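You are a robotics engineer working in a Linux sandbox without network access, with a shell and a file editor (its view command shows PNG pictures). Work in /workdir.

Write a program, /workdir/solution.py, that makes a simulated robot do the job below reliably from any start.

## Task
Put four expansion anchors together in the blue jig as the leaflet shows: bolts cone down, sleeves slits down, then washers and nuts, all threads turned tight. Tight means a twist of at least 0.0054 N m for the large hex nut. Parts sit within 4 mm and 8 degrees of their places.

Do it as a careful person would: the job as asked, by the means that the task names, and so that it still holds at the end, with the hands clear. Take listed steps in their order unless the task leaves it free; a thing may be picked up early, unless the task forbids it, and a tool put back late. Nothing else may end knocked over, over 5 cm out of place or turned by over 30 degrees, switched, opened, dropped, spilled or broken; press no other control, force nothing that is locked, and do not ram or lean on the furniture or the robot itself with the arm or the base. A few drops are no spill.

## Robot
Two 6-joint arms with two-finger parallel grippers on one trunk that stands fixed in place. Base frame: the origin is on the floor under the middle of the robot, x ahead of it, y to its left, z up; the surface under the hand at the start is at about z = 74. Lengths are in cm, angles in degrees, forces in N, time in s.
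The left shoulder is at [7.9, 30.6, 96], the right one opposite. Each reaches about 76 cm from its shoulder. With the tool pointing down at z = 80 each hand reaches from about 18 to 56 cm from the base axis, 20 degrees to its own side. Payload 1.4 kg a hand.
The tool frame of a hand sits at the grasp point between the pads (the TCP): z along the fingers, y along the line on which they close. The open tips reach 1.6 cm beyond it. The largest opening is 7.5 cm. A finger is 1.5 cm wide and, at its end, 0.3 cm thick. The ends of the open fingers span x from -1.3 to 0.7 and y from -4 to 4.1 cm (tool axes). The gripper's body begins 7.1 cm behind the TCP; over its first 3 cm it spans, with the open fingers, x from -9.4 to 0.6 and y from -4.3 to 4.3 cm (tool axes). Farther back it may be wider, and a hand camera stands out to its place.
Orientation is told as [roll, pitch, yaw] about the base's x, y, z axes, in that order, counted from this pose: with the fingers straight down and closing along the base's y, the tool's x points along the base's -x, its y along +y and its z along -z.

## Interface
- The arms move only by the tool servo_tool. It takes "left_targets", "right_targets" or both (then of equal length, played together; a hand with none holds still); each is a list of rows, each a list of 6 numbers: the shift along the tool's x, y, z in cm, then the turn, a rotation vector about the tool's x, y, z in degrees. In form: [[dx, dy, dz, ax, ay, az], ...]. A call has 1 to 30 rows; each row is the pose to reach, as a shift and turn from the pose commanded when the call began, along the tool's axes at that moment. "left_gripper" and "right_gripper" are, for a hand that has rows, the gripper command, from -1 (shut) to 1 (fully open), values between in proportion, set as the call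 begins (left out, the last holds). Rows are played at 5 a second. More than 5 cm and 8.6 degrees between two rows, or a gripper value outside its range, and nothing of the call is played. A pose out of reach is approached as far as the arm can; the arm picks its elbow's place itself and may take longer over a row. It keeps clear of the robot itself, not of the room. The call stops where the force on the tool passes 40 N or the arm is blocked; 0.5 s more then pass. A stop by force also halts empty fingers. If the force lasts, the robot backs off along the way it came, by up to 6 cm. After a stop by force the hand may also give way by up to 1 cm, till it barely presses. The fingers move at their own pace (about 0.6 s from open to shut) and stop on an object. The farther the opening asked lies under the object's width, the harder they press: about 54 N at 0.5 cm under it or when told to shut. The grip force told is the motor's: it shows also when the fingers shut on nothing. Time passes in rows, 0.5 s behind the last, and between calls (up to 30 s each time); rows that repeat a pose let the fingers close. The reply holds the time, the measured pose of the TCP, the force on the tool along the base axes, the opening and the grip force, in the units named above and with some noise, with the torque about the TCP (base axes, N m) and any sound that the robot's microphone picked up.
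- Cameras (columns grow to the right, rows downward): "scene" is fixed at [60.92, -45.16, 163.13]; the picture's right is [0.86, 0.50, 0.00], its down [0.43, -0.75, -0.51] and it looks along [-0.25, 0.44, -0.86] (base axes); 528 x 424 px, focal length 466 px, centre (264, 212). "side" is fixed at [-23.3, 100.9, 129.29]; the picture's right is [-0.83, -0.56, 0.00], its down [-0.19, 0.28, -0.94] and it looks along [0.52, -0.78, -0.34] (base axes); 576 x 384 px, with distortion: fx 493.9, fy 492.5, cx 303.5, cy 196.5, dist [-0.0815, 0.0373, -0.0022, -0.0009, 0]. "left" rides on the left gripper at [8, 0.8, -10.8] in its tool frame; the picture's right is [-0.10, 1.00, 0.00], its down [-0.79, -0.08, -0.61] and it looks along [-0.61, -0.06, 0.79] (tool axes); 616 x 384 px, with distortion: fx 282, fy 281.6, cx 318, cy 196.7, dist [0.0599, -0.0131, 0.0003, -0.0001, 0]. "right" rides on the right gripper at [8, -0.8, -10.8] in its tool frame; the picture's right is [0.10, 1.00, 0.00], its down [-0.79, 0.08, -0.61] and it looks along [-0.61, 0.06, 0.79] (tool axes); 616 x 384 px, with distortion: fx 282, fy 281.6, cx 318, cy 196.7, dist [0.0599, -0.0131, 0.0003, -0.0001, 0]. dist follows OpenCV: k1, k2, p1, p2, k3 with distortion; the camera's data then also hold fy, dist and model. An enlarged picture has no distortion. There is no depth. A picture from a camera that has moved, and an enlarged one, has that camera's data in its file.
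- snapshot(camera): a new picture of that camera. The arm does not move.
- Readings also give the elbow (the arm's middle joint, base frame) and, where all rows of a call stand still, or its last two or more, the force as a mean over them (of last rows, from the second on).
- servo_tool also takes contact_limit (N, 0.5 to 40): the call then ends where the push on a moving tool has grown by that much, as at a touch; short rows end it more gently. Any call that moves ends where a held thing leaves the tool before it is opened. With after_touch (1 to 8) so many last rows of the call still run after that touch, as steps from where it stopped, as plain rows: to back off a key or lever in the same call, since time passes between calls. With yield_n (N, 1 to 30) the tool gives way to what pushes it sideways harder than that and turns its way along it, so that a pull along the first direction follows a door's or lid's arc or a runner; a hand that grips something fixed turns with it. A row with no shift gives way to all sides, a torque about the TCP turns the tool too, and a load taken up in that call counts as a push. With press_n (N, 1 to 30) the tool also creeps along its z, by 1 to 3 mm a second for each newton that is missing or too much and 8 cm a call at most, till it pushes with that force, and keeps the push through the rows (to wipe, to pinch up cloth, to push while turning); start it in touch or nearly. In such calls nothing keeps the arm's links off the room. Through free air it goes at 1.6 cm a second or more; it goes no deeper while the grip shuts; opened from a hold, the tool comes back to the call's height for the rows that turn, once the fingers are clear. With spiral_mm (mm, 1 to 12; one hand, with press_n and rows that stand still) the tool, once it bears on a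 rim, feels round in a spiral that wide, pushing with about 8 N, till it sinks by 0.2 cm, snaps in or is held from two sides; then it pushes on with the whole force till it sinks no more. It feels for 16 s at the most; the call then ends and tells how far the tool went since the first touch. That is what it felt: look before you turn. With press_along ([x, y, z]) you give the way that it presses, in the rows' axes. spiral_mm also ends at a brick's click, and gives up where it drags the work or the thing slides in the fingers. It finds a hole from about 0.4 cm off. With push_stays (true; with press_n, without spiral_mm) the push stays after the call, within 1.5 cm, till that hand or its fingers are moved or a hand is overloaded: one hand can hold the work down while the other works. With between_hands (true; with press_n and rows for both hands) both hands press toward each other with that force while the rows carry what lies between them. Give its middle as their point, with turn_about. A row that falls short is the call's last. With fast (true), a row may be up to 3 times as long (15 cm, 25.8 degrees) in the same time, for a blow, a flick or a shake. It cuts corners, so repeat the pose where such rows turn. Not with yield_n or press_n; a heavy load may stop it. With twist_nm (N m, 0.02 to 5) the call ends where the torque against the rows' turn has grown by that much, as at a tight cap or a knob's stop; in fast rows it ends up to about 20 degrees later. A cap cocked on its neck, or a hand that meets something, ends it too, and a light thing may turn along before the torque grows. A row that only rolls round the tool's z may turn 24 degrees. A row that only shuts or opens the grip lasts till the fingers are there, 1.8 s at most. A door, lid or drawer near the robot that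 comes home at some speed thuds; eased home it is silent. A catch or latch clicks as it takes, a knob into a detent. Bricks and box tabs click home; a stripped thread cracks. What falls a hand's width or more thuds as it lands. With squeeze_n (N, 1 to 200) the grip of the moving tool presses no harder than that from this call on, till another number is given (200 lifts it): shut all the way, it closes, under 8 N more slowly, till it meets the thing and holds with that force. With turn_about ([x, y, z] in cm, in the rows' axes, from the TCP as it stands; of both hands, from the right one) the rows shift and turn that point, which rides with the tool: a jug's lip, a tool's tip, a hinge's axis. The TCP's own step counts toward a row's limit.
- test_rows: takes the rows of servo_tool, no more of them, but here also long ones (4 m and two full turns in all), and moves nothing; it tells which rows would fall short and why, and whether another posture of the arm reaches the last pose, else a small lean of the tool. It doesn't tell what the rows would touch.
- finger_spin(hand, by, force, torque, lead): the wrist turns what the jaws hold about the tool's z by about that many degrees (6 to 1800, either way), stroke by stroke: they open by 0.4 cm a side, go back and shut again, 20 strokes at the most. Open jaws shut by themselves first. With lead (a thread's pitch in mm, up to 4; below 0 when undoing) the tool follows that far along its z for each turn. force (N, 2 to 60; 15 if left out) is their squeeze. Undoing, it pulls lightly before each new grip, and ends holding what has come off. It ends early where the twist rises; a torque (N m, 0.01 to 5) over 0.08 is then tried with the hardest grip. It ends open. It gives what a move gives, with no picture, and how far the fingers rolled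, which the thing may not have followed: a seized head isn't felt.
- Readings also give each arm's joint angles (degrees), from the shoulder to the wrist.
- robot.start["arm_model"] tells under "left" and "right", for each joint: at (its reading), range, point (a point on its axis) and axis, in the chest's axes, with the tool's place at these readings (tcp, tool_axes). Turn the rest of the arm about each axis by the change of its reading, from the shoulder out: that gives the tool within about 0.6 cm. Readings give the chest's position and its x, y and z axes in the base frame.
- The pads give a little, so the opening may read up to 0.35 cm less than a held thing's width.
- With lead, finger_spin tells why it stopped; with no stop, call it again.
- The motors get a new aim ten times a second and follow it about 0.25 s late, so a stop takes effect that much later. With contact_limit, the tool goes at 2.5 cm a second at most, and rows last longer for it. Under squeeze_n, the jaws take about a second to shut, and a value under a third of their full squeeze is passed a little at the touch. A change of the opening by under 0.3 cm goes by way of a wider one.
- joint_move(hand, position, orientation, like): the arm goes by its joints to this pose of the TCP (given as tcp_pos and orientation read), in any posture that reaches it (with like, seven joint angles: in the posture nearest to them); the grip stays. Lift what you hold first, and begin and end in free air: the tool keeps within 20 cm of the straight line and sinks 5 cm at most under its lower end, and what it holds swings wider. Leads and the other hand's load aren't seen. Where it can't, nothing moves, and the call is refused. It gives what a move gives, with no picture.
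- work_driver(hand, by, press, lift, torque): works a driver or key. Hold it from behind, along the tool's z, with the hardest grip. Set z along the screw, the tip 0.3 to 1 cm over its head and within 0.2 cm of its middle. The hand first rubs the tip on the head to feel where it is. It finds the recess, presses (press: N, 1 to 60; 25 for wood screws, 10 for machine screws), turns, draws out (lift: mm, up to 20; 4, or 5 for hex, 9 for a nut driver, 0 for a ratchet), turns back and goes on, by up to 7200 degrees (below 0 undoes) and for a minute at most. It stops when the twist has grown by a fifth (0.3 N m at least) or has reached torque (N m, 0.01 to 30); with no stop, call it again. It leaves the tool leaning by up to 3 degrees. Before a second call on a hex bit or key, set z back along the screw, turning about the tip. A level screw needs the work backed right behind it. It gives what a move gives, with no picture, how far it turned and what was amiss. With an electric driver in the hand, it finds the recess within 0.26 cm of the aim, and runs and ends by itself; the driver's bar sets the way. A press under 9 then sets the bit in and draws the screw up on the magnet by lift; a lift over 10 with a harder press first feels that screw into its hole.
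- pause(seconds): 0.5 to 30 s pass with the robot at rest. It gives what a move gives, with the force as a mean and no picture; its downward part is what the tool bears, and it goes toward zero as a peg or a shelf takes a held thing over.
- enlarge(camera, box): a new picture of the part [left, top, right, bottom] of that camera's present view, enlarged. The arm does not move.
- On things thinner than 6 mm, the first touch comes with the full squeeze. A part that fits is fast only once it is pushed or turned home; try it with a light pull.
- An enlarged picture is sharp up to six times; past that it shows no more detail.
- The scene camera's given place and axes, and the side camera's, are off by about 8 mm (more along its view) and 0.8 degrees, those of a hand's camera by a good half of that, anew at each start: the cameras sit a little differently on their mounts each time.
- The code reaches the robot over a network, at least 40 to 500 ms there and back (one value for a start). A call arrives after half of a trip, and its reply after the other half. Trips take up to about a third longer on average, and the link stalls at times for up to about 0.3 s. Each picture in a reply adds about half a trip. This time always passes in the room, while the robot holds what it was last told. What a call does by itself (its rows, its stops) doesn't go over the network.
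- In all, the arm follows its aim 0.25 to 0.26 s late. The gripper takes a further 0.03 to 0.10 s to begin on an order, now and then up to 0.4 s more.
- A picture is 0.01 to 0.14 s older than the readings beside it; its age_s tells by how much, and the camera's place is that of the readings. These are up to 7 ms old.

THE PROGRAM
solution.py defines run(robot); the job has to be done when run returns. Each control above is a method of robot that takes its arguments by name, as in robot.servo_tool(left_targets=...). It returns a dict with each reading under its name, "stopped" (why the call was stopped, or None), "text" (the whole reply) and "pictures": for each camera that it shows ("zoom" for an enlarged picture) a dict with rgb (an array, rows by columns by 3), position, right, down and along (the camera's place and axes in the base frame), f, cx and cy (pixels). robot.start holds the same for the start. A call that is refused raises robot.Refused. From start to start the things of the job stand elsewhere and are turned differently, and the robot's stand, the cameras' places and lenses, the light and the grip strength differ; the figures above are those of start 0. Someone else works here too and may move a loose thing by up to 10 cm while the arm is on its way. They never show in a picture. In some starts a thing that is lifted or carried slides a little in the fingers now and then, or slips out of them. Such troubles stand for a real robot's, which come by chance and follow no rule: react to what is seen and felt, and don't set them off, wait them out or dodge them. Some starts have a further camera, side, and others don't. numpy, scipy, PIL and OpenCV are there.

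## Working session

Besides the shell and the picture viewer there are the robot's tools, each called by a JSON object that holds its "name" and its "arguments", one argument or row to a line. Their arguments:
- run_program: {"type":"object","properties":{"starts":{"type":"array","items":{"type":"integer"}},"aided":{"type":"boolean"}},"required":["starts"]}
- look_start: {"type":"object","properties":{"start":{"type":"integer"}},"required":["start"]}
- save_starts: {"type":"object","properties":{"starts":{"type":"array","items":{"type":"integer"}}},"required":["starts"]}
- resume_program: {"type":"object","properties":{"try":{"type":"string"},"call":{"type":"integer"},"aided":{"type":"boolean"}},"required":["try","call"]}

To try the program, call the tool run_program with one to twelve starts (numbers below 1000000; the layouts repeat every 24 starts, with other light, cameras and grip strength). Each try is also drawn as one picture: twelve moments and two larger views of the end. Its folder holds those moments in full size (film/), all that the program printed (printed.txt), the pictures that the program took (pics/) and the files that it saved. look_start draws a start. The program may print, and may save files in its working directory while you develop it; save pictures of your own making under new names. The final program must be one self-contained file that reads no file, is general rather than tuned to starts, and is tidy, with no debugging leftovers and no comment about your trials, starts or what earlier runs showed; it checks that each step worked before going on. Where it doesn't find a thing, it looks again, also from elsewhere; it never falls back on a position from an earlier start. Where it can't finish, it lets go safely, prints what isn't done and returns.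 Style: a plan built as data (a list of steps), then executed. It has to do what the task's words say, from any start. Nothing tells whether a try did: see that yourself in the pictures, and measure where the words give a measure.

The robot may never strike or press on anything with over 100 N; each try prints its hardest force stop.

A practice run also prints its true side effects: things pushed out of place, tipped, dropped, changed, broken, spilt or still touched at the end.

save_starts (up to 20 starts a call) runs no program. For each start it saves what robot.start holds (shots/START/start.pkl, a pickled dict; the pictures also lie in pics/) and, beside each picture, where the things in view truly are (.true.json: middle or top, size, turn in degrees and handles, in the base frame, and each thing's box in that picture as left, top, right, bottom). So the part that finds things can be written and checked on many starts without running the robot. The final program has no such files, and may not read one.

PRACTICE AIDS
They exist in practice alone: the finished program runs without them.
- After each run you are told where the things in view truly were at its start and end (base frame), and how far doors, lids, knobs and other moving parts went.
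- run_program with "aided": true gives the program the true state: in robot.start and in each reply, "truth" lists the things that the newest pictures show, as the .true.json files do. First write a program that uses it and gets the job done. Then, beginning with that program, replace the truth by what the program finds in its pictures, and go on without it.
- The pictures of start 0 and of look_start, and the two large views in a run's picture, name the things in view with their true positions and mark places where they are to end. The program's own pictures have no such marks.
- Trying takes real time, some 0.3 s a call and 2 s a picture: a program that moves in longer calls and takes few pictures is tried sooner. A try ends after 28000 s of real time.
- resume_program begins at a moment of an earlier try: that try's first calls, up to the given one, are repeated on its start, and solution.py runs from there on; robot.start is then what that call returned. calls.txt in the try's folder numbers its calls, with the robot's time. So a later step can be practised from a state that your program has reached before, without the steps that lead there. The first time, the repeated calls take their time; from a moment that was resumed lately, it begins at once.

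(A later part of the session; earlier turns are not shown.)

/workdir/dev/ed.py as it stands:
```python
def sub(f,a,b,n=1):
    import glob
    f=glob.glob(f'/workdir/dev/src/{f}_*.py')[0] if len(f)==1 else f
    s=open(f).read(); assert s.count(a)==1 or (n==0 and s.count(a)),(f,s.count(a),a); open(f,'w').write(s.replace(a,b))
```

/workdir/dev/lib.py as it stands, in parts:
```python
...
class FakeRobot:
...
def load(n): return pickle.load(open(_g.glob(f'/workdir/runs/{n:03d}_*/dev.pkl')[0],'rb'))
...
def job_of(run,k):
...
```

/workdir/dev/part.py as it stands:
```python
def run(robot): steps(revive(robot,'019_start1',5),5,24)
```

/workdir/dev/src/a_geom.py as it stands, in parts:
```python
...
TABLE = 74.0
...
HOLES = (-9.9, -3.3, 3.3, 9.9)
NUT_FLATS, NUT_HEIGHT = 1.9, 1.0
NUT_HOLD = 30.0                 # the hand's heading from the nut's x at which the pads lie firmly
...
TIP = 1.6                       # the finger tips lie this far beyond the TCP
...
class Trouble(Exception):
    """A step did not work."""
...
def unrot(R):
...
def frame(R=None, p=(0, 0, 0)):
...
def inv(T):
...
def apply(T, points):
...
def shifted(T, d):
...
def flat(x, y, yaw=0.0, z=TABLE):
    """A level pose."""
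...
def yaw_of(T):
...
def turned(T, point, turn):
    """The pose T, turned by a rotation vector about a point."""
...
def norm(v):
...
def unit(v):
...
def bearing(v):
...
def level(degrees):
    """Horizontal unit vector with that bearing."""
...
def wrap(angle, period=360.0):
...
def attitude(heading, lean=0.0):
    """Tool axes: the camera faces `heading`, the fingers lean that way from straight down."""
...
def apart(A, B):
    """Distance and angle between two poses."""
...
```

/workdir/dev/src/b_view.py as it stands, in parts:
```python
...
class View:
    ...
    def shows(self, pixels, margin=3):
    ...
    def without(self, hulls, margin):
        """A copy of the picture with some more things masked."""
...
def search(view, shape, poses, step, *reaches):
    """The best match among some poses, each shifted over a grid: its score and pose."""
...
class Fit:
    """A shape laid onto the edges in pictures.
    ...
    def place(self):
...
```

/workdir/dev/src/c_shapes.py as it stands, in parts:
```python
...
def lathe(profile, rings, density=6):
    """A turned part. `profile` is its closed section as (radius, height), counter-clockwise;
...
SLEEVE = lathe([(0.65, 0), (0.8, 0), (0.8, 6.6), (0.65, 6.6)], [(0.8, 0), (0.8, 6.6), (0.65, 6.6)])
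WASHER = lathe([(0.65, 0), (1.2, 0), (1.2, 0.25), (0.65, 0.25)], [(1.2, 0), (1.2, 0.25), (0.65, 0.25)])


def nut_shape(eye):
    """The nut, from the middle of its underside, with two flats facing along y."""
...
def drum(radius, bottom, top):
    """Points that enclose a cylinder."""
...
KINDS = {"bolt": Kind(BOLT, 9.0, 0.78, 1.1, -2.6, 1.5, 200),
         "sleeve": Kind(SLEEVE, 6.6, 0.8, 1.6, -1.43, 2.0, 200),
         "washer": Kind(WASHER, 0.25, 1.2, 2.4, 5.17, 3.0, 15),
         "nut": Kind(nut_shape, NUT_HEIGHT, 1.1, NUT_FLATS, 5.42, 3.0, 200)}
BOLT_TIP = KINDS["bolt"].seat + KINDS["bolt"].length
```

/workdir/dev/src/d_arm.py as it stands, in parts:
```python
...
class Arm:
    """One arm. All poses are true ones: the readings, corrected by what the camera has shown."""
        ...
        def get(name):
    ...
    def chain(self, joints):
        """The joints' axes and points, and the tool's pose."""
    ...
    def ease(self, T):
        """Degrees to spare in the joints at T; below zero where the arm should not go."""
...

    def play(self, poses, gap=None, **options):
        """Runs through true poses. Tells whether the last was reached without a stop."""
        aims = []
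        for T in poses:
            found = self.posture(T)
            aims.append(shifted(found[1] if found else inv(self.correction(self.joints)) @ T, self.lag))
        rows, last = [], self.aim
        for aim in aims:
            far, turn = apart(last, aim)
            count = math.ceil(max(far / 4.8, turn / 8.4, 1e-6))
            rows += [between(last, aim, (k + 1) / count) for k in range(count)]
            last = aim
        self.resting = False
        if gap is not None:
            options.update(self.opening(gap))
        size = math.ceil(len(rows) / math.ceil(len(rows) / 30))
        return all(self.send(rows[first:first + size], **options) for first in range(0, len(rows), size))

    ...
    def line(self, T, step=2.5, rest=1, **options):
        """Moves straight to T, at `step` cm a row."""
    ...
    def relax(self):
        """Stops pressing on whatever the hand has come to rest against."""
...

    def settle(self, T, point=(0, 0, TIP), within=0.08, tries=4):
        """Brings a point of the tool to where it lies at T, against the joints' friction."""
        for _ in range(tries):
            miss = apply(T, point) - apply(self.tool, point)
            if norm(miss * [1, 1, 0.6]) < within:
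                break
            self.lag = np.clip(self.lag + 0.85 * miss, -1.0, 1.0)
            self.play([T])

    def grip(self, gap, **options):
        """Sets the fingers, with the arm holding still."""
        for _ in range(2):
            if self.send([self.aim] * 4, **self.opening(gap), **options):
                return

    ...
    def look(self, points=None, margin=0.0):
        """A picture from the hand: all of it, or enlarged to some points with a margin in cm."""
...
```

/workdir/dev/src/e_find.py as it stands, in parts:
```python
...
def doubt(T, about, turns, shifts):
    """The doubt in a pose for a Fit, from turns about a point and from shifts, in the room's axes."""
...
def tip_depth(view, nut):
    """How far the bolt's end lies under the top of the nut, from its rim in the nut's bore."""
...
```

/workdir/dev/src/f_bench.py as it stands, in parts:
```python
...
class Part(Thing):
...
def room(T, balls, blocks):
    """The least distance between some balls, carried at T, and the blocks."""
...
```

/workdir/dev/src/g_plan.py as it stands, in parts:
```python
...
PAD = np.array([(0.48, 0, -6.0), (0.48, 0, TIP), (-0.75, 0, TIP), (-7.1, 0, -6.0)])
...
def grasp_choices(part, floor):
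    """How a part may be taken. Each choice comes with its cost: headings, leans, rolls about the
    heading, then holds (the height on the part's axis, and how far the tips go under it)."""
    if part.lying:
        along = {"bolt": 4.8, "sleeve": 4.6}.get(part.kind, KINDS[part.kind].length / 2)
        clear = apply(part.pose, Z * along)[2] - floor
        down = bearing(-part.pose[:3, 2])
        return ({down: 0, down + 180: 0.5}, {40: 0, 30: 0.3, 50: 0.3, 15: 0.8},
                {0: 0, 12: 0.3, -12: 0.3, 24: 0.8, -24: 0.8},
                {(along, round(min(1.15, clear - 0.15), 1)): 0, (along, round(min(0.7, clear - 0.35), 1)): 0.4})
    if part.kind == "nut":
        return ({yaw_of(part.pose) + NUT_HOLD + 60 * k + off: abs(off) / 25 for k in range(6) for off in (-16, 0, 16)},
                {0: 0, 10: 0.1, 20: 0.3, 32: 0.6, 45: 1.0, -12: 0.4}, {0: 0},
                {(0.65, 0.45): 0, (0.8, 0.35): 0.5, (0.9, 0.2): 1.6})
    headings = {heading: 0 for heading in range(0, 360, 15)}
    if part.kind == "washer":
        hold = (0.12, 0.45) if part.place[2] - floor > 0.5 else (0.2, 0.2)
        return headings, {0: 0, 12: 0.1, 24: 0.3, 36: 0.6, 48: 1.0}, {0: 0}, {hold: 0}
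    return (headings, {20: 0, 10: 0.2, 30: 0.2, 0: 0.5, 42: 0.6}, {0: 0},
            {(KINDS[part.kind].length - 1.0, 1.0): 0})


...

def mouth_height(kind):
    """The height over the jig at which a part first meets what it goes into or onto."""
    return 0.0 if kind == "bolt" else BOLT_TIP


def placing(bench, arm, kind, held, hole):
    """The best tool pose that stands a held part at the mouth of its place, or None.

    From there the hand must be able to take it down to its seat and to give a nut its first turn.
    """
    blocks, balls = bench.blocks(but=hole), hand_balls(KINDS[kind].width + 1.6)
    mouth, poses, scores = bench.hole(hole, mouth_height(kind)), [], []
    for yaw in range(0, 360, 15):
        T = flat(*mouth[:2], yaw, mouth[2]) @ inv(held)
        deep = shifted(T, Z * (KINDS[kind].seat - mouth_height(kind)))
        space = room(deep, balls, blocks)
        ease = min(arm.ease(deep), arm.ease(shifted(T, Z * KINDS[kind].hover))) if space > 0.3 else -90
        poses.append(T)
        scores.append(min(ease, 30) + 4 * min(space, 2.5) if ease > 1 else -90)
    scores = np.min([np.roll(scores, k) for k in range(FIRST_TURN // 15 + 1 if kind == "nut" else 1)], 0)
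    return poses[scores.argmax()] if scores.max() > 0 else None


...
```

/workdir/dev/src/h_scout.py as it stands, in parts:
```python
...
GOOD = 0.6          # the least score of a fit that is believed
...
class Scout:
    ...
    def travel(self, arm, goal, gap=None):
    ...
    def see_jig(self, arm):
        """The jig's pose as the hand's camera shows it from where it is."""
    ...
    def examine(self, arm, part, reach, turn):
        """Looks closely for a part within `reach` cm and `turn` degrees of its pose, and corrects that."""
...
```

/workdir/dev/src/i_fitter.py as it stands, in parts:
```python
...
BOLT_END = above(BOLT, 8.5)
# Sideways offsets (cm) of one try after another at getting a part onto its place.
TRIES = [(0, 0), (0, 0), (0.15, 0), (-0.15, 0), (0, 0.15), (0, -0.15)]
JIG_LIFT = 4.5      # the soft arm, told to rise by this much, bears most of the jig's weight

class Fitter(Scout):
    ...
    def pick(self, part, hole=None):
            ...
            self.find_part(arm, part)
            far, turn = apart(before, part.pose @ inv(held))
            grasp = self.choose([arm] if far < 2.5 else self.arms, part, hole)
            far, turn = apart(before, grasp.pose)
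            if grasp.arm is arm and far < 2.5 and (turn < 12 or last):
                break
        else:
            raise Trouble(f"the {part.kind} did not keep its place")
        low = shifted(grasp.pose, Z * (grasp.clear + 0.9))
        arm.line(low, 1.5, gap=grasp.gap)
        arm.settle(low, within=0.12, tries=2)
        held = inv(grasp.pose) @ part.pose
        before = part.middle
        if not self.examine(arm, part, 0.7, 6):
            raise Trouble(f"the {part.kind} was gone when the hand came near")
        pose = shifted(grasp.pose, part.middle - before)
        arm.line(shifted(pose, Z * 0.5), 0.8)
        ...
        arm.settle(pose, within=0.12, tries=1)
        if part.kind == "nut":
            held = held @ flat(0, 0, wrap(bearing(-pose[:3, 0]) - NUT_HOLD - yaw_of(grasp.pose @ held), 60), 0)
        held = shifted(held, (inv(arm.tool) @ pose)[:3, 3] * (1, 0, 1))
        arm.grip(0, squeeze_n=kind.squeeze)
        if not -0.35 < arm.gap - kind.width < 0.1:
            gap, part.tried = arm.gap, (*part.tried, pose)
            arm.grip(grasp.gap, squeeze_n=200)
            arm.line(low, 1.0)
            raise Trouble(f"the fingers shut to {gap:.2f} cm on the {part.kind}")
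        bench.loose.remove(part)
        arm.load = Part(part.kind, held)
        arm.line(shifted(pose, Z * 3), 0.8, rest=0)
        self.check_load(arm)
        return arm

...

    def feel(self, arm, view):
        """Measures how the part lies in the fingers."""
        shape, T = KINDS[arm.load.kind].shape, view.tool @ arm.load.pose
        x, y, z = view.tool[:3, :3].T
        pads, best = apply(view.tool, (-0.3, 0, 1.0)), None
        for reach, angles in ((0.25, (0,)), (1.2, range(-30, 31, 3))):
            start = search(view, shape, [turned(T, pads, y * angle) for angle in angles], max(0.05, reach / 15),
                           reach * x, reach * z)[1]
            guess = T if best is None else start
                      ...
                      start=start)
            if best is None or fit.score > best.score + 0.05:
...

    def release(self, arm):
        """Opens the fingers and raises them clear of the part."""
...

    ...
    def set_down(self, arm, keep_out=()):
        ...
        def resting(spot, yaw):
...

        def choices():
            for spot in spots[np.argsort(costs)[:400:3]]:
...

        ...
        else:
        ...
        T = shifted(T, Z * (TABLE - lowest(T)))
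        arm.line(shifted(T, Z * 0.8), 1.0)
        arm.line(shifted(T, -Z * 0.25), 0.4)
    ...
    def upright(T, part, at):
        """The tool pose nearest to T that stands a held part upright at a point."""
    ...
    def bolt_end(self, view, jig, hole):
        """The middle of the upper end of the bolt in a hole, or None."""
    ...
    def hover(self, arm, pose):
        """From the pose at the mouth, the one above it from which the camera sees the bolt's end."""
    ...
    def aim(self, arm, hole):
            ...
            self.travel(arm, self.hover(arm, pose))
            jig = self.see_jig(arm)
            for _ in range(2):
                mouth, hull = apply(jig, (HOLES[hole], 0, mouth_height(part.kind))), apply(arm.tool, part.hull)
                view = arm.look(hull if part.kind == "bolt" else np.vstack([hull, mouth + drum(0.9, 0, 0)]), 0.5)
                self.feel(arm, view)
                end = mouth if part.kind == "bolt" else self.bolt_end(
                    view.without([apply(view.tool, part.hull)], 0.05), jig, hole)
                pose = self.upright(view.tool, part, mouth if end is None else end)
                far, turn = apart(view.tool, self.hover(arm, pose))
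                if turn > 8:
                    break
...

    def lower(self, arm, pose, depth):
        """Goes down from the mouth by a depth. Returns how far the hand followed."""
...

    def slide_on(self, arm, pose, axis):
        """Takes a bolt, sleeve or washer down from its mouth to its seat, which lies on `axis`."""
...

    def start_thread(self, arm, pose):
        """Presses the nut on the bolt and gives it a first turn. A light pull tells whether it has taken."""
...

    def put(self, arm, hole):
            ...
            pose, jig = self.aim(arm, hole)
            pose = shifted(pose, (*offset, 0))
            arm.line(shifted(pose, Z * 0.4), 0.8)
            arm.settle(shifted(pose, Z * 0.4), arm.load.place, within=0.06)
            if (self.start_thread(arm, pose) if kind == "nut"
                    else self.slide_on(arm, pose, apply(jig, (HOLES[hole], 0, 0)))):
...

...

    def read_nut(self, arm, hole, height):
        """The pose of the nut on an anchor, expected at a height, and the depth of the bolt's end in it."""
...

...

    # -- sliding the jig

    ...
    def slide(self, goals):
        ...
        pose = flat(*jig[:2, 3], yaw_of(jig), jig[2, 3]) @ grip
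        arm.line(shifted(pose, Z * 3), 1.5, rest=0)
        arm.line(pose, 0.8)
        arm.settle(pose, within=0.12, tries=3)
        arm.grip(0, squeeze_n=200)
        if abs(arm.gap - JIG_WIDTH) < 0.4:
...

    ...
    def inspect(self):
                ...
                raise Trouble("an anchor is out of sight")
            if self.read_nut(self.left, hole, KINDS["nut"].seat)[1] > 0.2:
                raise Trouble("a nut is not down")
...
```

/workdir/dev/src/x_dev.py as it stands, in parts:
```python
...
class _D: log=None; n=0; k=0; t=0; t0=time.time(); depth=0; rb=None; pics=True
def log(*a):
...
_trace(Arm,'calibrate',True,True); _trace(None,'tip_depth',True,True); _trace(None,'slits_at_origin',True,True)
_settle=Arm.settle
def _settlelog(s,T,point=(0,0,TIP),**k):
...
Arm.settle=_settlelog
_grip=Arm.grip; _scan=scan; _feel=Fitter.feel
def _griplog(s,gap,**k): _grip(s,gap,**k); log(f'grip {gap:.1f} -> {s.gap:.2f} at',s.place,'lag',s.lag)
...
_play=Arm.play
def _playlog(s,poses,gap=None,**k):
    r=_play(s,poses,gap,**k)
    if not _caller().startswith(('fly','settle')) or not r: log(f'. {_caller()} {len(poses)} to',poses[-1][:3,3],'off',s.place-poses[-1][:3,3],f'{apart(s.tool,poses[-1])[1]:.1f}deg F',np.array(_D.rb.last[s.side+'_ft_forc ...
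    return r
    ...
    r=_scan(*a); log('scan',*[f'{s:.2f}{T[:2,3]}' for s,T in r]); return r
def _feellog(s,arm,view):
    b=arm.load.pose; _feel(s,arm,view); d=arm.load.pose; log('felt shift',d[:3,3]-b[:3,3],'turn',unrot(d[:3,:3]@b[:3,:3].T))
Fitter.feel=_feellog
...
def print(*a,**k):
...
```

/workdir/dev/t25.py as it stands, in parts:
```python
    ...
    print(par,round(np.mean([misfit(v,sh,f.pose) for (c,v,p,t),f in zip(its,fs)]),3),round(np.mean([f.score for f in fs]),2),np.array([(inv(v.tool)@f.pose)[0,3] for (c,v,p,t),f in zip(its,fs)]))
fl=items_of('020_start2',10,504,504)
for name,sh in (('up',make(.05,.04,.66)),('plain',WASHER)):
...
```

```bash
cd /workdir && cat > dev/t26.py <<'P'
exec(open('/workdir/dev/lib.py').read())
d=pickle.load(open('/workdir/runs/021_start2/dev.pkl','rb')); arms={s:Arm(FakeRobot(2),s) for s in('left','right')}
for k in list(range(43,43+28))+list(range(126,140)):
    s,tag,c,q,j,T,tool=d[k]; p=d[k-1]; C=arms[s].chain(c)[2]; J=arms[s].chain(j)[2]
    print(tag[0],'dc',(c-p[2])[:4],'off',tool[:3,3]-C[:3,3],'j-c',j-c,'fk',(J-tool)[:3,3])
P
python3 dev/t26.py
```

```text
A dc [-0.28  0.81  0.88 -1.59] off [-0.04 -0.02  0.23] j-c [ 0.04 -0.52  0.11  0.1   0.06  0.01] fk [-0.01 -0.03 -0.01]
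A dc [-0.03  0.56  1.67 -2.22] off [-0.    0.09  0.19] j-c [ 0.07 -0.28 -0.06  0.03  0.06  0.03] fk [ 0.01 -0.04 -0.02]
A dc [-0.07  0.14  1.2  -1.31] off [-0.    0.1   0.16] j-c [ 0.14 -0.22 -0.15  0.14  0.06  0.01] fk [-0.02 -0.03  0.01]
A dc [-0.02  0.22  0.73 -0.94] off [0.02 0.   0.19] j-c [ 0.06 -0.33  0.01  0.18  0.06 -0.17] fk [-0.06 -0.02 -0.02]
A dc [ 0.13  0.33  0.47 -0.85] off [0.09 0.02 0.26] j-c [-0.07 -0.36 -0.16  0.23  0.06 -0.31] fk [-0.01 -0.02 -0.01]
A dc [ 0.    0.26  0.63 -0.89] off [0.05 0.03 0.18] j-c [ 0.03 -0.23 -0.09  0.22  0.06 -0.21] fk [-0.05 -0.04 -0.03]
h dc [ 0.46 -1.78 -6.22  7.83] off [ 0.06 -0.11 -0.26] j-c [-0.14  0.16  0.33 -0.22  0.05 -0.4 ] fk [-0.02  0.01  0.03]
A dc [-0.48  0.28  1.52 -1.62] off [-0.01  0.03  0.04] j-c [ 0.14 -0.12  0.01  0.1   0.06 -0.09] fk [-0.06 -0.02  0.01]
A dc [-0.04  0.38  1.49 -1.85] off [-0.04 -0.02  0.14] j-c [-0.02 -0.4   0.13 -0.04  0.06 -0.15] fk [ 0.06 -0.01  0.01]
A dc [ 0.01  0.46  1.06 -1.52] off [-0.04 -0.03  0.15] j-c [ 0.08 -0.36  0.07  0.18  0.06 -0.15] fk [-0.03 -0.01  0.01]
A dc [ 0.02  0.3   0.74 -1.04] off [0.03 0.04 0.19] j-c [ 0.06 -0.26 -0.07  0.12  0.06 -0.18] fk [-0.02 -0.02 -0.02]
A dc [-0.    0.06  0.84 -0.9 ] off [-0.06 -0.02  0.13] j-c [ 0.06 -0.32  0.09  0.12  0.06 -0.07] fk [ 0.   -0.02 -0.01]
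A dc [ 0.    0.26  0.63 -0.89] off [-0.01 -0.03  0.17] j-c [ 0.06 -0.39  0.17  0.01  0.06 -0.17] fk [-0.03  0.01 -0.04]
h dc [-0.12 -1.93 -6.05  8.02] off [-0.11 -0.06 -0.26] j-c [ 0.08  0.14  0.51 -0.31  0.06 -0.14] fk [ 0.01 -0.02 -0.04]
B dc [ 1.13  0.47  1.29 -2.17] off [ 0.06 -0.08  0.12] j-c [-0.15 -0.33  0.13  0.06  0.03 -0.35] fk [-0.02 -0.01 -0.01]
B dc [-0.2   0.45  1.57 -1.95] off [ 0.02 -0.02  0.19] j-c [-0.05 -0.38 -0.05  0.21  0.04 -0.14] fk [-0.01 -0.03  0.03]
B dc [-0.37  0.33  1.17 -1.37] off [-0.12 -0.01  0.16] j-c [ 0.22 -0.51  0.18  0.08  0.05  0.06] fk [-0.02  0.01  0.02]
B dc [-0.39  0.45  0.47 -0.78] off [-0.11 -0.04  0.15] j-c [ 0.21 -0.46  0.21  0.06  0.06 -0.03] fk [-0.03  0.03  0.  ]
B dc [-0.14  0.25  0.48 -0.68] off [-0.    0.03  0.19] j-c [ 0.05 -0.4   0.13 -0.06  0.06 -0.08] fk [-0.01 -0.02 -0.03]
B dc [ 0.    0.26  0.63 -0.89] off [-0.05 -0.02  0.14] j-c [ 0.05 -0.47  0.3  -0.07  0.06 -0.08] fk [-0.01 -0.03 -0.02]
h dc [ 0.38 -2.63 -5.1   7.6 ] off [-0.08 -0.24 -0.35] j-c [-0.22 -0.03  0.9  -0.48  0.05 -0.47] fk [ 0.04 -0.01 -0.03]
B dc [ 0.73  0.9   0.78 -1.94] off [ 0.05 -0.09  0.13] j-c [-0.15 -0.43  0.33 -0.04  0.03 -0.35] fk [-0.04 -0.04 -0.05]
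B dc [-0.2   0.47  1.56 -1.96] off [ 0.02 -0.04  0.19] j-c [-0.05 -0.4   0.06  0.13  0.04 -0.14] fk [-0.01 -0.02 -0.01]
B dc [-0.35  0.35  1.13 -1.35] off [-0.09  0.05  0.33] j-c [ 0.2  -0.56 -0.06  0.28  0.05  0.04] fk [-0.01 -0.02 -0.02]
B dc [-0.44  0.36  0.94 -1.14] off [-0.01 -0.05  0.1 ] j-c [ 0.04 -0.22  0.1   0.02  0.06 -0.2 ] fk [-0.01  0.03 -0.03]
B dc [ 0.02  0.13  0.2  -0.34] off [0.01 0.09 0.14] j-c [ 0.12 -0.25  0.   -0.14  0.06 -0.12] fk [ 0.01  0.01 -0.01]
B dc [ 0.    0.26  0.63 -0.89] off [0.   0.03 0.21] j-c [ 0.02 -0.41 -0.03  0.05  0.06 -0.12] fk [ 0.03 -0.    0.02]
h dc [-0.14 -2.06 -5.73  7.84] off [-0.14 -0.09 -0.13] j-c [ 0.16 -0.15  0.5  -0.1   0.06 -0.07] fk [-0.05 -0.01 -0.02]
h dc [-3.77 -2.08 -3.84 11.65] off [-0.17 -0.01 -0.27] j-c [ 0.15  0.36  0.14  0.1  -0.2  -0.06] fk [-0.05 -0.01 -0.03]
A dc [ 0.23  1.56 -0.64 -0.93] off [-0.07 -0.17  0.01] j-c [-0.08 -0.3   0.48 -0.07 -0.2  -0.29] fk [-0.03  0.02  0.01]
A dc [ 0.04  0.57  0.93 -1.5 ] off [0.01 0.08 0.27] j-c [-0.02 -0.28 -0.15  0.14 -0.2  -0.23] fk [-0.04 -0.03  0.01]
A dc [-0.08 -0.31  2.4  -2.09] off [-0.01  0.03 -0.02] j-c [-0.04  0.03  0.05 -0.08 -0.2  -0.15] fk [-0.02 -0.02 -0.01]
A dc [ 0.    0.13  0.28 -0.41] off [-0.02  0.06  0.09] j-c [-0.04 -0.1  -0.03 -0.06 -0.2  -0.15] fk [ 0.02 -0.01  0.02]
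A dc [-0.03  0.11  0.78 -0.9 ] off [-0.03 -0.01  0.14] j-c [-0.01 -0.22  0.09  0.03 -0.2  -0.12] fk [-0.04 -0.   -0.01]
A dc [ 0.    0.15  0.67 -0.83] off [-0.01  0.03  0.21] j-c [-0.01 -0.27  0.01  0.06 -0.2  -0.02] fk [-0.03 -0.01 -0.01]
h dc [ 0.03 -0.61 -6.98  7.58] off [-0.06 -0.07 -0.4 ] j-c [-0.05  0.34  0.49 -0.32 -0.2  -0.15] fk [-0.02 -0.   -0.04]
A dc [ 0.04 -0.06  1.91 -1.85] off [ 0.03 -0.   -0.16] j-c [-0.08  0.4  -0.22  0.13 -0.2  -0.19] fk [-0.02  0.01 -0.01]
A dc [ 0.03  0.11  1.32 -1.43] off [-0.07 -0.04 -0.19] j-c [-0.01  0.19  0.16  0.06 -0.2  -0.12] fk [-0.04 -0.03  0.01]
A dc [-0.07  0.34  0.72 -1.06] off [-0.03  0.05  0.12] j-c [-0.04 -0.06 -0.07  0.03 -0.2  -0.05] fk [ 0.02 -0.01 -0.04]
A dc [-0.03  0.    1.66 -1.67] off [-0.08 -0.03 -0.01] j-c [-0.01 -0.16  0.27 -0.11 -0.2  -0.02] fk [ 0.   -0.    0.02]
A dc [-0.01  0.28  0.15 -0.43] off [-0.1  -0.02  0.18] j-c [ 0.1  -0.34  0.22  0.02 -0.2  -0.01] fk [-0.06  0.02 -0.02]
A dc [ 0.    0.15  0.68 -0.83] off [-0.1   0.03  0.27] j-c [ 0.1  -0.39  0.14  0.05 -0.2  -0.01] fk [-0.04 -0.   -0.04]
```

```bash
cd /workdir && cat > dev/t26.py <<'P'
exec(open('/workdir/dev/lib.py').read())
d=pickle.load(open('/workdir/runs/021_start2/dev.pkl','rb')); arms={s:Arm(FakeRobot(2),s) for s in('left','right')}
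off=np.array([tool[:3,3]-arms[s].chain(c)[2][:3,3] for s,tag,c,q,j,T,tool in d]).reshape(-1,7,3); tags=np.array([x[1] for x in d]).reshape(-1,7)[:,1]
def rms(e): return round(float(np.sqrt((e[:,:2]**2).sum(1).mean())),3),round(float(np.sqrt((e[:,2]**2).mean())),3),round(float(np.linalg.norm(e[:,:2],axis=1).max()),2)
for a in 'ABC':
    o=off[tags==a]; print(a,len(o),'raw',rms(o[:,5]),'last',rms(o[:,5]-o[:,4]),'mean2',rms(o[:,5]-o[:,3:5].mean(1)),'mean3',rms(o[:,5]-o[:,2:5].mean(1)),'mean4',rms(o[:,5]-o[:,1:5].mean(1)))
    print('  next: raw',rms(o[:,6]),'last',rms(o[:,6]-o[:,5]),'mean3',rms(o[:,6]-o[:,3:6].mean(1)),'mean z',o[:,:,2].mean(0))
P
python3 dev/t26.py
```

```text
A 16 raw (0.086, 0.182, 0.14) last (0.083, 0.081, 0.18) mean2 (0.084, 0.096, 0.2) mean3 (0.09, 0.101, 0.2) mean4 (0.094, 0.102, 0.21)
  next: raw (0.082, 0.171, 0.13) last (0.081, 0.063, 0.15) mean3 (0.063, 0.078, 0.13) mean z [-0.18  0.09  0.13  0.11  0.15  0.17  0.16]
B 16 raw (0.113, 0.188, 0.15) last (0.074, 0.061, 0.14) mean2 (0.07, 0.058, 0.13) mean3 (0.064, 0.066, 0.14) mean4 (0.079, 0.093, 0.15)
  next: raw (0.107, 0.202, 0.16) last (0.072, 0.067, 0.16) mean3 (0.058, 0.062, 0.12) mean z [-0.27 -0.01  0.14  0.18  0.16  0.18  0.19]
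C 16 raw (0.099, 0.182, 0.18) last (0.08, 0.052, 0.16) mean2 (0.079, 0.058, 0.17) mean3 (0.071, 0.057, 0.17) mean4 (0.069, 0.103, 0.16)
  next: raw (0.086, 0.193, 0.16) last (0.067, 0.07, 0.14) mean3 (0.05, 0.061, 0.08) mean z [-0.19 -0.08  0.07  0.19  0.19  0.17  0.18]
```

```bash
cd /workdir && grep -n "squeeze" dev/exp*.py dev/base.py | cut -c1-220; grep -il washer runs/0{0,1}*/printed.txt; cat runs/00[4-9]*/printed.txt | grep -i "wash" | cut -c1-200 | head -30
```

```text
dev/exp4.py:72:            R.line(shifted(G(W),Z*1.5),1.5); R.line(G(W),.7); R.settle(G(W),within=.07); held=inv(R.tool)@W; say(R,'at'); R.grip(0,squeeze_n=15); say(R,'shut'); held[1,3]=0
dev/exp4.py:76:            R.grip(3.8,squeeze_n=200); R.line(shifted(P,Z*3)); keep('done',R.look(top,4.5))
runs/003_start8/printed.txt
runs/010_start0/printed.txt
runs/011_start0/printed.txt
runs/013_start0/printed.txt
runs/019_start0/printed.txt
runs/019_start1/printed.txt
runs/019_start2/printed.txt
```

```bash
cd /workdir && cat dev/ed.py && cat > /tmp/e1.py <<'P'
exec(open('/workdir/dev/ed.py').read())
import re,glob
def cut(f,a,b,new):
    p=glob.glob(f'/workdir/dev/src/{f}_*.py')[0]; s=open(p).read(); i=s.index(a); j=s.index(b,i); open(p,'w').write(s[:i]+new+s[j:])
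cut('d','    def settle(','    def grip(','''    def descend(self, T, heights, point=(0, 0, TIP), **options):
        """Brings a point of the tool down to where it lies at T, by way of some heights over it.

        Each step makes up for part of the last one's miss. None goes back up, since friction
        would then hold the joints on their other side.
        """
        for height in heights:
            self.line(shifted(T, Z * height), 0.7, **options)
            self.correct(shifted(T, Z * height), point)

    def correct(self, T, point):
        """Leads the aim by part of the miss between the tool and T, where it was sent."""
        self.lag = np.clip(self.lag + 0.55 * (apply(T, point) - apply(self.tool, point)), -1.0, 1.0)

''')
sub('d','''    def play(self, poses, gap=None, **options):
        """Runs through true poses. Tells whether the last was reached without a stop."""''','''    def play(self, poses, gap=None, wait=0, **options):
        """Runs through true poses, after some still rows. Tells whether it came to the end without a stop."""''')
sub('d','rows, last = [], self.aim\n','rows, last, pace = [self.aim] * wait, self.aim, 3 if options.get("fast") else 1\n')
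sub('d','count = math.ceil(max(far / 4.8, turn / 8.4, 1e-6))','count = math.ceil(max(far / 4.8, turn / 8.4, 1e-6) / pace)')
sub('c','''[(1.2, 0), (1.2, 0.25), (0.65, 0.25)])
''','''[(1.2, 0), (1.2, 0.25), (0.65, 0.25)])
BEVEL = [(0.655, 0), (1.2, 0), (1.2, 0.2), (1.15, 0.25), (0.69, 0.25), (0.655, 0.215)]
BEVELLED_WASHER = lathe(BEVEL, BEVEL)       # the washer with its other face up
''')
sub('c','5.17, 3.0, 15)','5.17, 3.0, 40)')
cut('i','        low = shifted(grasp.pose','        if part.kind == "nut":\n            held','''        arm.descend(grasp.pose, (grasp.clear + 2.0, grasp.clear + 0.9), gap=grasp.gap)
        held, before = inv(grasp.pose) @ part.pose, part.middle
        if not self.examine(arm, part, 0.7, 6):
            raise Trouble(f"the {part.kind} was gone when the hand came near")
        pose = shifted(grasp.pose, part.middle - before)
        arm.descend(pose, (grasp.clear + 0.3, 0.45, 0))
''')
sub('i','arm.line(low, 1.0)','arm.line(shifted(pose, Z * (grasp.clear + 1)), 1.0)')
cut('i','    def feel(','    def release(','''    def held_fit(self, arm, held, reach, tips):
        """Looks for the held part within `reach` cm of a pose in the fingers, tipped by one of some angles.

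        Returns the score and the pose.
        """
        kind = arm.load.kind
        view = arm.look(Part(kind, arm.tool @ held).hull, reach + 0.15)
        x, y, z = view.tool[:3, :3].T
        T, pads, fits = view.tool @ held, apply(view.tool, (-0.3, 0, 1.0)), []
        spins = range(-24, 25, 6) if kind == "nut" and len(tips) == 1 else (0,)
        poses = [turned(T, pads, y * tip) @ flat(0, 0, spin, 0) for tip in tips for spin in spins]
        for shape in (WASHER, BEVELLED_WASHER) if kind == "washer" else (KINDS[kind].shape,):
            start = search(view, shape, poses, max(0.04, reach / 15), reach * x, reach * z)[1]
            root = doubt(start, pads, (2.5 * y, 0.7 * x, 0.7 * z), (0.2 * x, 0.2 * z, 0.04 * y))
            fits.append(Fit(view, shape, start, np.c_[root, (0, 0, 4 * (kind == "nut"), 0, 0, 0)]))
        fit = max(fits, key=lambda fit: fit.score)
        return fit.score, inv(view.tool) @ fit.pose

    def feel(self, arm):
        """Measures how the part lies in the fingers, where it may have slid or tipped. Tells whether it shows."""
        part = arm.load
        score, held = self.held_fit(arm, part.pose, 0.25, (0,))
        if score < 0.75:
            limit = 78 if part.kind == "washer" else 36
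            rough = self.held_fit(arm, part.pose, 1.2, range(-limit, limit + 1, 3))[1]
            score, held = max((score + 0.05, held), self.held_fit(arm, rough, 0.25, (0,)), key=lambda fit: fit[0])
        if score > 0.55:
            part.pose = held
        return score > 0.55

''')
cut('i','        def choices():','        arm.line(shifted(T, Z * 0.8), 1.0)','''        def lowered(R, spot):
            T = frame(R, spot - R @ part.middle)
            return shifted(T, Z * (TABLE - apply(T, np.vstack([part.hull, PAD]))[:, 2].min()))

        for spot, turn in itertools.product(spots[np.argsort(costs)[:400:3]], (0, 30, -30, 60, -60, 90, -90)):
            heading = bearing(spot - (fitter if lying else arm).base) + turn
            T = lowered(resting(spot, heading + 180)[:3, :3] @ part.pose[:3, :3].T if lying
                        else attitude(heading, np.clip(levelling_lean(part.pose), -15, 45)), spot)
            if room(T, balls, blocks) > 0.2 and arm.ease(T) > 3 and arm.ease(shifted(T, Z * 4)) > 0:
                break
        else:
            raise Trouble(f"there is no free spot for the {part.kind}")
        self.travel(arm, shifted(T, Z * 3))
        self.feel(arm)
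        T = lowered(T[:3, :3], spot)
''')
sub('g','''def mouth_height(''','''def levelling_lean(held):
    """The hand's lean at which a part, held at that pose, stands upright."""
    return math.degrees(math.atan2(-held[0, 2], -held[2, 2]))


def mouth_height(''')
sub('g','''    blocks, balls = bench.blocks(but=hole)''','''    if kind == "washer" and not -20 < levelling_lean(held) < 27:
        return None
    blocks, balls = bench.blocks(but=hole)''')
cut('i','            jig = self.see_jig(arm)\n            for _ in range(2):','                far, turn = apart(view.tool','''            jig = self.see_jig(arm)
            if not self.feel(arm):
                raise Trouble(f"the {part.kind} does not show in the fingers")
            for _ in range(2):
                end = mouth = apply(jig, (HOLES[hole], 0, mouth_height(part.kind)))
                if part.kind != "bolt":
                    view = arm.look(mouth + drum(1.0, 0, 0), 0.5)
                    end = self.bolt_end(view.without([apply(view.tool, part.hull)], 0.05), jig, hole)
                pose = self.upright(arm.tool, part, mouth if end is None else end)
''')
sub('i','apart(view.tool, self.hover(arm, pose))','apart(arm.tool, self.hover(arm, pose))')
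cut('i','    def slide_on(','    def start_thread(','''    def work_down(self, arm, pose, depth):
        """Goes down from the mouth by a depth; on a rim, it circles under a light push. Tells whether it got there."""
        for radius in (0.18, 0.3, 0.45):
            short = depth - self.lower(arm, pose, depth)
            if short < 0.55:
                return True
            bearing_down = shifted(pose, -Z * min(depth, depth - short + 0.5))
            arm.play([shifted(bearing_down, radius * level(angle)) for angle in range(0, 400, 40)])
        return depth - self.lower(arm, pose, depth) < 0.55

    def slide_on(self, arm, pose, axis):
        """Takes a bolt, sleeve or washer down from its mouth to its seat, which lies on `axis`."""
        name = arm.load.kind
        if name == "washer":
            return self.lower(arm, pose, 0.7) > 0.42 and self.lower(arm, pose, 1.35) > 0.85
        if not self.work_down(arm, pose, 1.0):
            return False
        pose = shifted(pose, (axis - apply(pose, arm.load.place)) * (1, 1, 0))
        if name == "sleeve":
            arm.line(shifted(pose, -Z * (BOLT_TIP - 0.5)), 1.0, rest=0)
        return self.work_down(arm, pose, mouth_height(name) - KINDS[name].seat)

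''')
sub('i','''            pose = shifted(pose, (*offset, 0))
            arm.line(shifted(pose, Z * 0.4), 0.8)
            arm.settle(shifted(pose, Z * 0.4), arm.load.place, within=0.06)
''','''            pose = shifted(pose, level(bearing(-pose[:3, 0])) * offset)
            arm.descend(pose, KINDS[kind].hover * np.array([0.6, 0.35]), arm.load.place)
            arm.descend(pose, (0.3,), arm.load.place)
''')
cut('i','# Sideways offsets','JIG_LIFT','''# The camera is least sure along its heading: offsets (cm) that way, for one try after another at a place.
TRIES = (0, 0, 0.15, -0.15)
''')
cut('i','    def read_nut(','    # -- sliding the jig','''    def read_nut(self, arm, hole):
        """The pose of the nut on an anchor, and whether it is down: then the bolt's end is level with it."""
        at = self.bench.hole(hole, KINDS["nut"].seat + 0.45)
        view = arm.look(at + drum(1.1, -0.45, 1.45), 0.6)
        sight = unit(at - view.eye)
        across = unit(np.cross(sight, Z))
        start = search(view, nut_shape, [flat(*at[:2], yaw, at[2]) for yaw in range(0, 60, 6)], 0.07,
                       0.7 * across, 0.9 * np.cross(sight, across))[1]
        fit = max((Fit(view, nut_shape, shifted(start, sight * more), [1, 1, 5, 0.3, 0.3, 0.3])
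                   for more in (-0.6, 0, 0.6)), key=lambda fit: fit.score)
        if fit.score < GOOD:
            raise Trouble("the nut does not show on its anchor")
        return fit.pose, tip_depth(view, fit.pose) < 0.17

    def stroke(self, arm, at, start, end, press, **options):
        """Shuts the fingers on a nut and turns it clockwise, from one heading to another, pushing down."""
        lag, arm.lag = arm.lag, np.zeros(3)
        poses = [spanner(at - Z * press, heading) for heading in np.linspace(start, end, math.ceil((start - end) / 15) + 1)]
        whole = arm.play(poses + [spanner(at, end)], 0, 3, fast=True, squeeze_n=200, **options)
        arm.lag = lag
        if abs(arm.gap - NUT_FLATS) > 0.35:
            raise Trouble("the fingers missed the nut")
        return whole

    def tighten(self, hole):
        """Runs a nut down by half turns until the bolt's end is level with it, then turns it hard."""
        at, seat = self.bench.hole(hole, KINDS["nut"].seat), KINDS["nut"].seat

        def spare(arm):
            return min(arm.ease(spanner(at + Z * up, bearing(at - arm.base) + turn))
                       for up in (0, 3.5) for turn in range(-90, 91, 30))

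        arm = max(self.arms, key=lambda arm: min(spare(arm), 15) + 8 * (not arm.resting))
        end = bearing(at - arm.base) - 90
        self.travel(arm, spanner(at + Z * 3.2, end + 150), SPANNER_GAP)
        z = apply(self.see_jig(arm), (HOLES[hole], 0, seat))[2]
        for count in (11, 4, 4, 6):
            nut, down = self.read_nut(arm, hole)
            at = np.r_[nut[:2, 3], z]
            start = end + 150 + wrap(yaw_of(nut) + NUT_HOLD - end - 150, 60)
            arm.descend(spanner(at, start), (2.2, 0.9, 0), gap=SPANNER_GAP)
            for _ in range(1 if down else count):
                self.stroke(arm, at, start, end, 0.5)
                start = end + 180
                arm.play([spanner(at, heading) for heading in [*np.linspace(end, start, 13)[1:], start]],
                         SPANNER_GAP, 3, fast=True)
                arm.correct(spanner(at, start), (0, 0, TIP))
            if down:
                self.stroke(arm, at, start, end, 2.0, twist_nm=0.03)
                arm.relax()
                arm.grip(SPANNER_GAP)
            arm.line(shifted(arm.tool, Z * 3.2), 1.0)
            if down and self.read_nut(arm, hole)[1]:
                return
        raise Trouble("the nut did not come down")

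''')
sub('i','JIG_LIFT = 4.5','SPANNER_GAP = 3.8\nJIG_LIFT = 4.5')
sub('g','def levelling_lean(','''def spanner(at, heading):
    """The tool pose that holds a nut from above, with the tips just clear of the surface that it comes down on."""
    R = attitude(heading)
    return frame(R, at - R @ (-0.25, 0, TIP + 0.4))


def levelling_lean(''')
sub('i','''        arm.line(shifted(pose, Z * 3), 1.5, rest=0)
        arm.line(pose, 0.8)
        arm.settle(pose, within=0.12, tries=3)
''','''        arm.line(shifted(pose, Z * 4), 1.5, rest=0)
        arm.descend(pose, (2.5, 1.0, 0))
''')
sub('i','''            if self.read_nut(self.left, hole, KINDS["nut"].seat)[1] > 0.2:''','''            if not self.read_nut(self.left, hole)[1]:''')
cut('x','_settle=Arm.settle','_grip=Arm.grip','')
sub('x',"def _playlog(s,poses,gap=None,**k):\n    r=_play(s,poses,gap,**k)","def _playlog(s,poses,*a,**k):\n    r=_play(s,poses,*a,**k)")
sub('x',"f'g{s.gap:.2f}',","f'g{s.gap:.2f}',f\"Tz{_D.rb.last[s.side+'_ft_torque'][2]:.2f}\" if 'fast' in k else '',")
sub('x',"def _feellog(s,arm,view):\n    b=arm.load.pose; _feel(s,arm,view); d=arm.load.pose; log('felt shift',d[:3,3]-b[:3,3],'turn',unrot(d[:3,:3]@b[:3,:3].T))","def _feellog(s,arm):\n    b=arm.load.pose; r=_feel(s,arm); d=arm.load.pose; log('felt',r,'shift',d[:3,3]-b[:3,3],'turn',unrot(d[:3,:3]@b[:3,:3].T),'at',d[:3,3]); return r")
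P
python3 /tmp/e1.py && cat >> dev/ed.py <<'P'

def cut(f,a,b,new):
    import glob
    p=glob.glob(f'/workdir/dev/src/{f}_*.py')[0]; s=open(p).read(); i=s.index(a); j=s.index(b,i); open(p,'w').write(s[:i]+new+s[j:])
P
grep -n "settle" dev/src/*.py; python3 - <<'P'
exec(open('/workdir/dev/lib.py').read())
for lean in (-15,0,30):
    print(levelling_lean(inv(frame(attitude(40,lean)))@flat(0,0,17)))
job=job_of('020_start2',15)
for hole in range(4):
    at=job.bench.hole(hole,5.42)
    for arm in job.arms: print(hole,arm.side,[round(min(arm.ease(spanner(at+Z*up,bearing(at-arm.base)+t)) for up in(0,3.5))) for t in range(-90,91,30)])
P
```

```text
def sub(f,a,b,n=1):
    import glob
    f=glob.glob(f'/workdir/dev/src/{f}_*.py')[0] if len(f)==1 else f
    s=open(f).read(); assert s.count(a)==1 or (n==0 and s.count(a)),(f,s.count(a),a); open(f,'w').write(s.replace(a,b))
dev/src/x_dev.py:70:    if not _caller().startswith(('fly','settle')) or not r: log(f'. {_caller()} {len(poses)} to',poses[-1][:3,3],'off',s.place-poses[-1][:3,3],f'{apart(s.tool,poses[-1])[1]:.1f}deg F',np.array(_D.rb.last[s.side+'_ft_force']),f'g{s.gap:.2f}',f"Tz{_D.rb.last[s.side+'_ft_torque'][2]:.2f}" if 'fast' in k else '','' if r else 'STOPPED')
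-14.999999999999998
-0.0
29.999999999999996
0 left [12, 11, 7, 0, 7, 5, 9]
0 right [20, 7, 6, 18, 24, 13, 12]
1 left [12, 10, 15, 24, 11, -1, 10]
1 right [14, 0, 8, 22, 19, 10, 13]
2 left [13, 9, 16, 24, 8, -2, 11]
2 right [10, -2, 9, 24, 15, 9, 12]
3 left [10, 9, 18, 19, 0, -2, 13]
3 right [7, -3, 10, 13, 12, 8, 9]
```

```bash
cd /workdir; ls dev dev/src runs; wc -l dev/src/*.py; cat dev/build.sh dev/res.sh dev/lg.sh dev/full3.py dev/ed.py
```

```text
dev:
base.py
bolts.pkl
build.sh
cal0.pkl
ed.py
exp1.py
exp2.py
exp3.py
exp4.py
exp5.py
exp6.py
exp7.py
exp8.py
fing.py
fing2.py
fits.py
full3.py
lg.sh
lib.py
list.py
m.png
m1.png
mont.py
part.py
res.sh
scenes0.png
scenes1.png
show.py
src
surv.pkl
t1.py
t10.py
t11.py
t12.py
t13.py
t14.py
t15.py
t16.py
t17.py
t18.py
t19.py
t2.py
t20.py
t21.py
t22.py
t23.py
t24.py
t25.py
t26.py
t3.py
t4.py
t5.py
t6.py
t7.py
t8.py
t9.py
v0.py

dev/src:
a_geom.py
b_view.py
c_shapes.py
d_arm.py
e_find.py
f_bench.py
g_plan.py
h_scout.py
i_fitter.py
j_run.py
x_dev.py

runs:
003_start8
004_start0
005_start0
006_start0
007_start0
008_start0
009_start0
010_start0
011_start0
012_start0
013_start0
014_start0
015_start1
015_start11
015_start16
015_start17
015_start22
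015_start3
016_start0
017_start0
018_start0
019_start0
019_start1
019_start2
020_start1
020_start2
021_start2
   126 dev/src/a_geom.py
   216 dev/src/b_view.py
   160 dev/src/c_shapes.py
   293 dev/src/d_arm.py
   184 dev/src/e_find.py
   174 dev/src/f_bench.py
   192 dev/src/g_plan.py
   263 dev/src/h_scout.py
   484 dev/src/i_fitter.py
    31 dev/src/j_run.py
   113 dev/src/x_dev.py
  2236 total
#!/bin/bash
cd /workdir/dev; cat src/[a-w]_*.py src/x_dev.py $1 > ../solution.py; python3 -m py_compile ../solution.py
#!/bin/bash
# res.sh RUN K B : resume from checkpoint K of RUN to step B
cd /workdir/dev; echo "def run(robot): steps(revive(robot,'$1',$2),$2,$3)" > part.py; bash build.sh part.py
python3 -c "
import pickle;print('call',pickle.load(open('/workdir/runs/$1/ck%02d.pkl'%$2,'rb'))[0])" 2>/dev/null || python3 - <<P
import pickletools
for op,a,p in pickletools.genops(open('/workdir/runs/$1/ck%02d.pkl'%$2,'rb').read()):
    if op.name.startswith('BININT'): print('call',a); break
P
#!/bin/bash
# lg.sh RUN from-call to-call [width]
awk -v a=$2 -v b=$3 '$1>=a && $1<=b' /workdir/runs/$1/log.txt | sed -E 's/ +/ /g; s/\[ /[/g; s/ \]/]/g' | cut -c1-${4:-150}
ATTEMPTS=3
def sub(f,a,b,n=1):
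    import glob
    f=glob.glob(f'/workdir/dev/src/{f}_*.py')[0] if len(f)==1 else f
    s=open(f).read(); assert s.count(a)==1 or (n==0 and s.count(a)),(f,s.count(a),a); open(f,'w').write(s.replace(a,b))

def cut(f,a,b,new):
    import glob
    p=glob.glob(f'/workdir/dev/src/{f}_*.py')[0]; s=open(p).read(); i=s.index(a); j=s.index(b,i); open(p,'w').write(s[:i]+new+s[j:])
```

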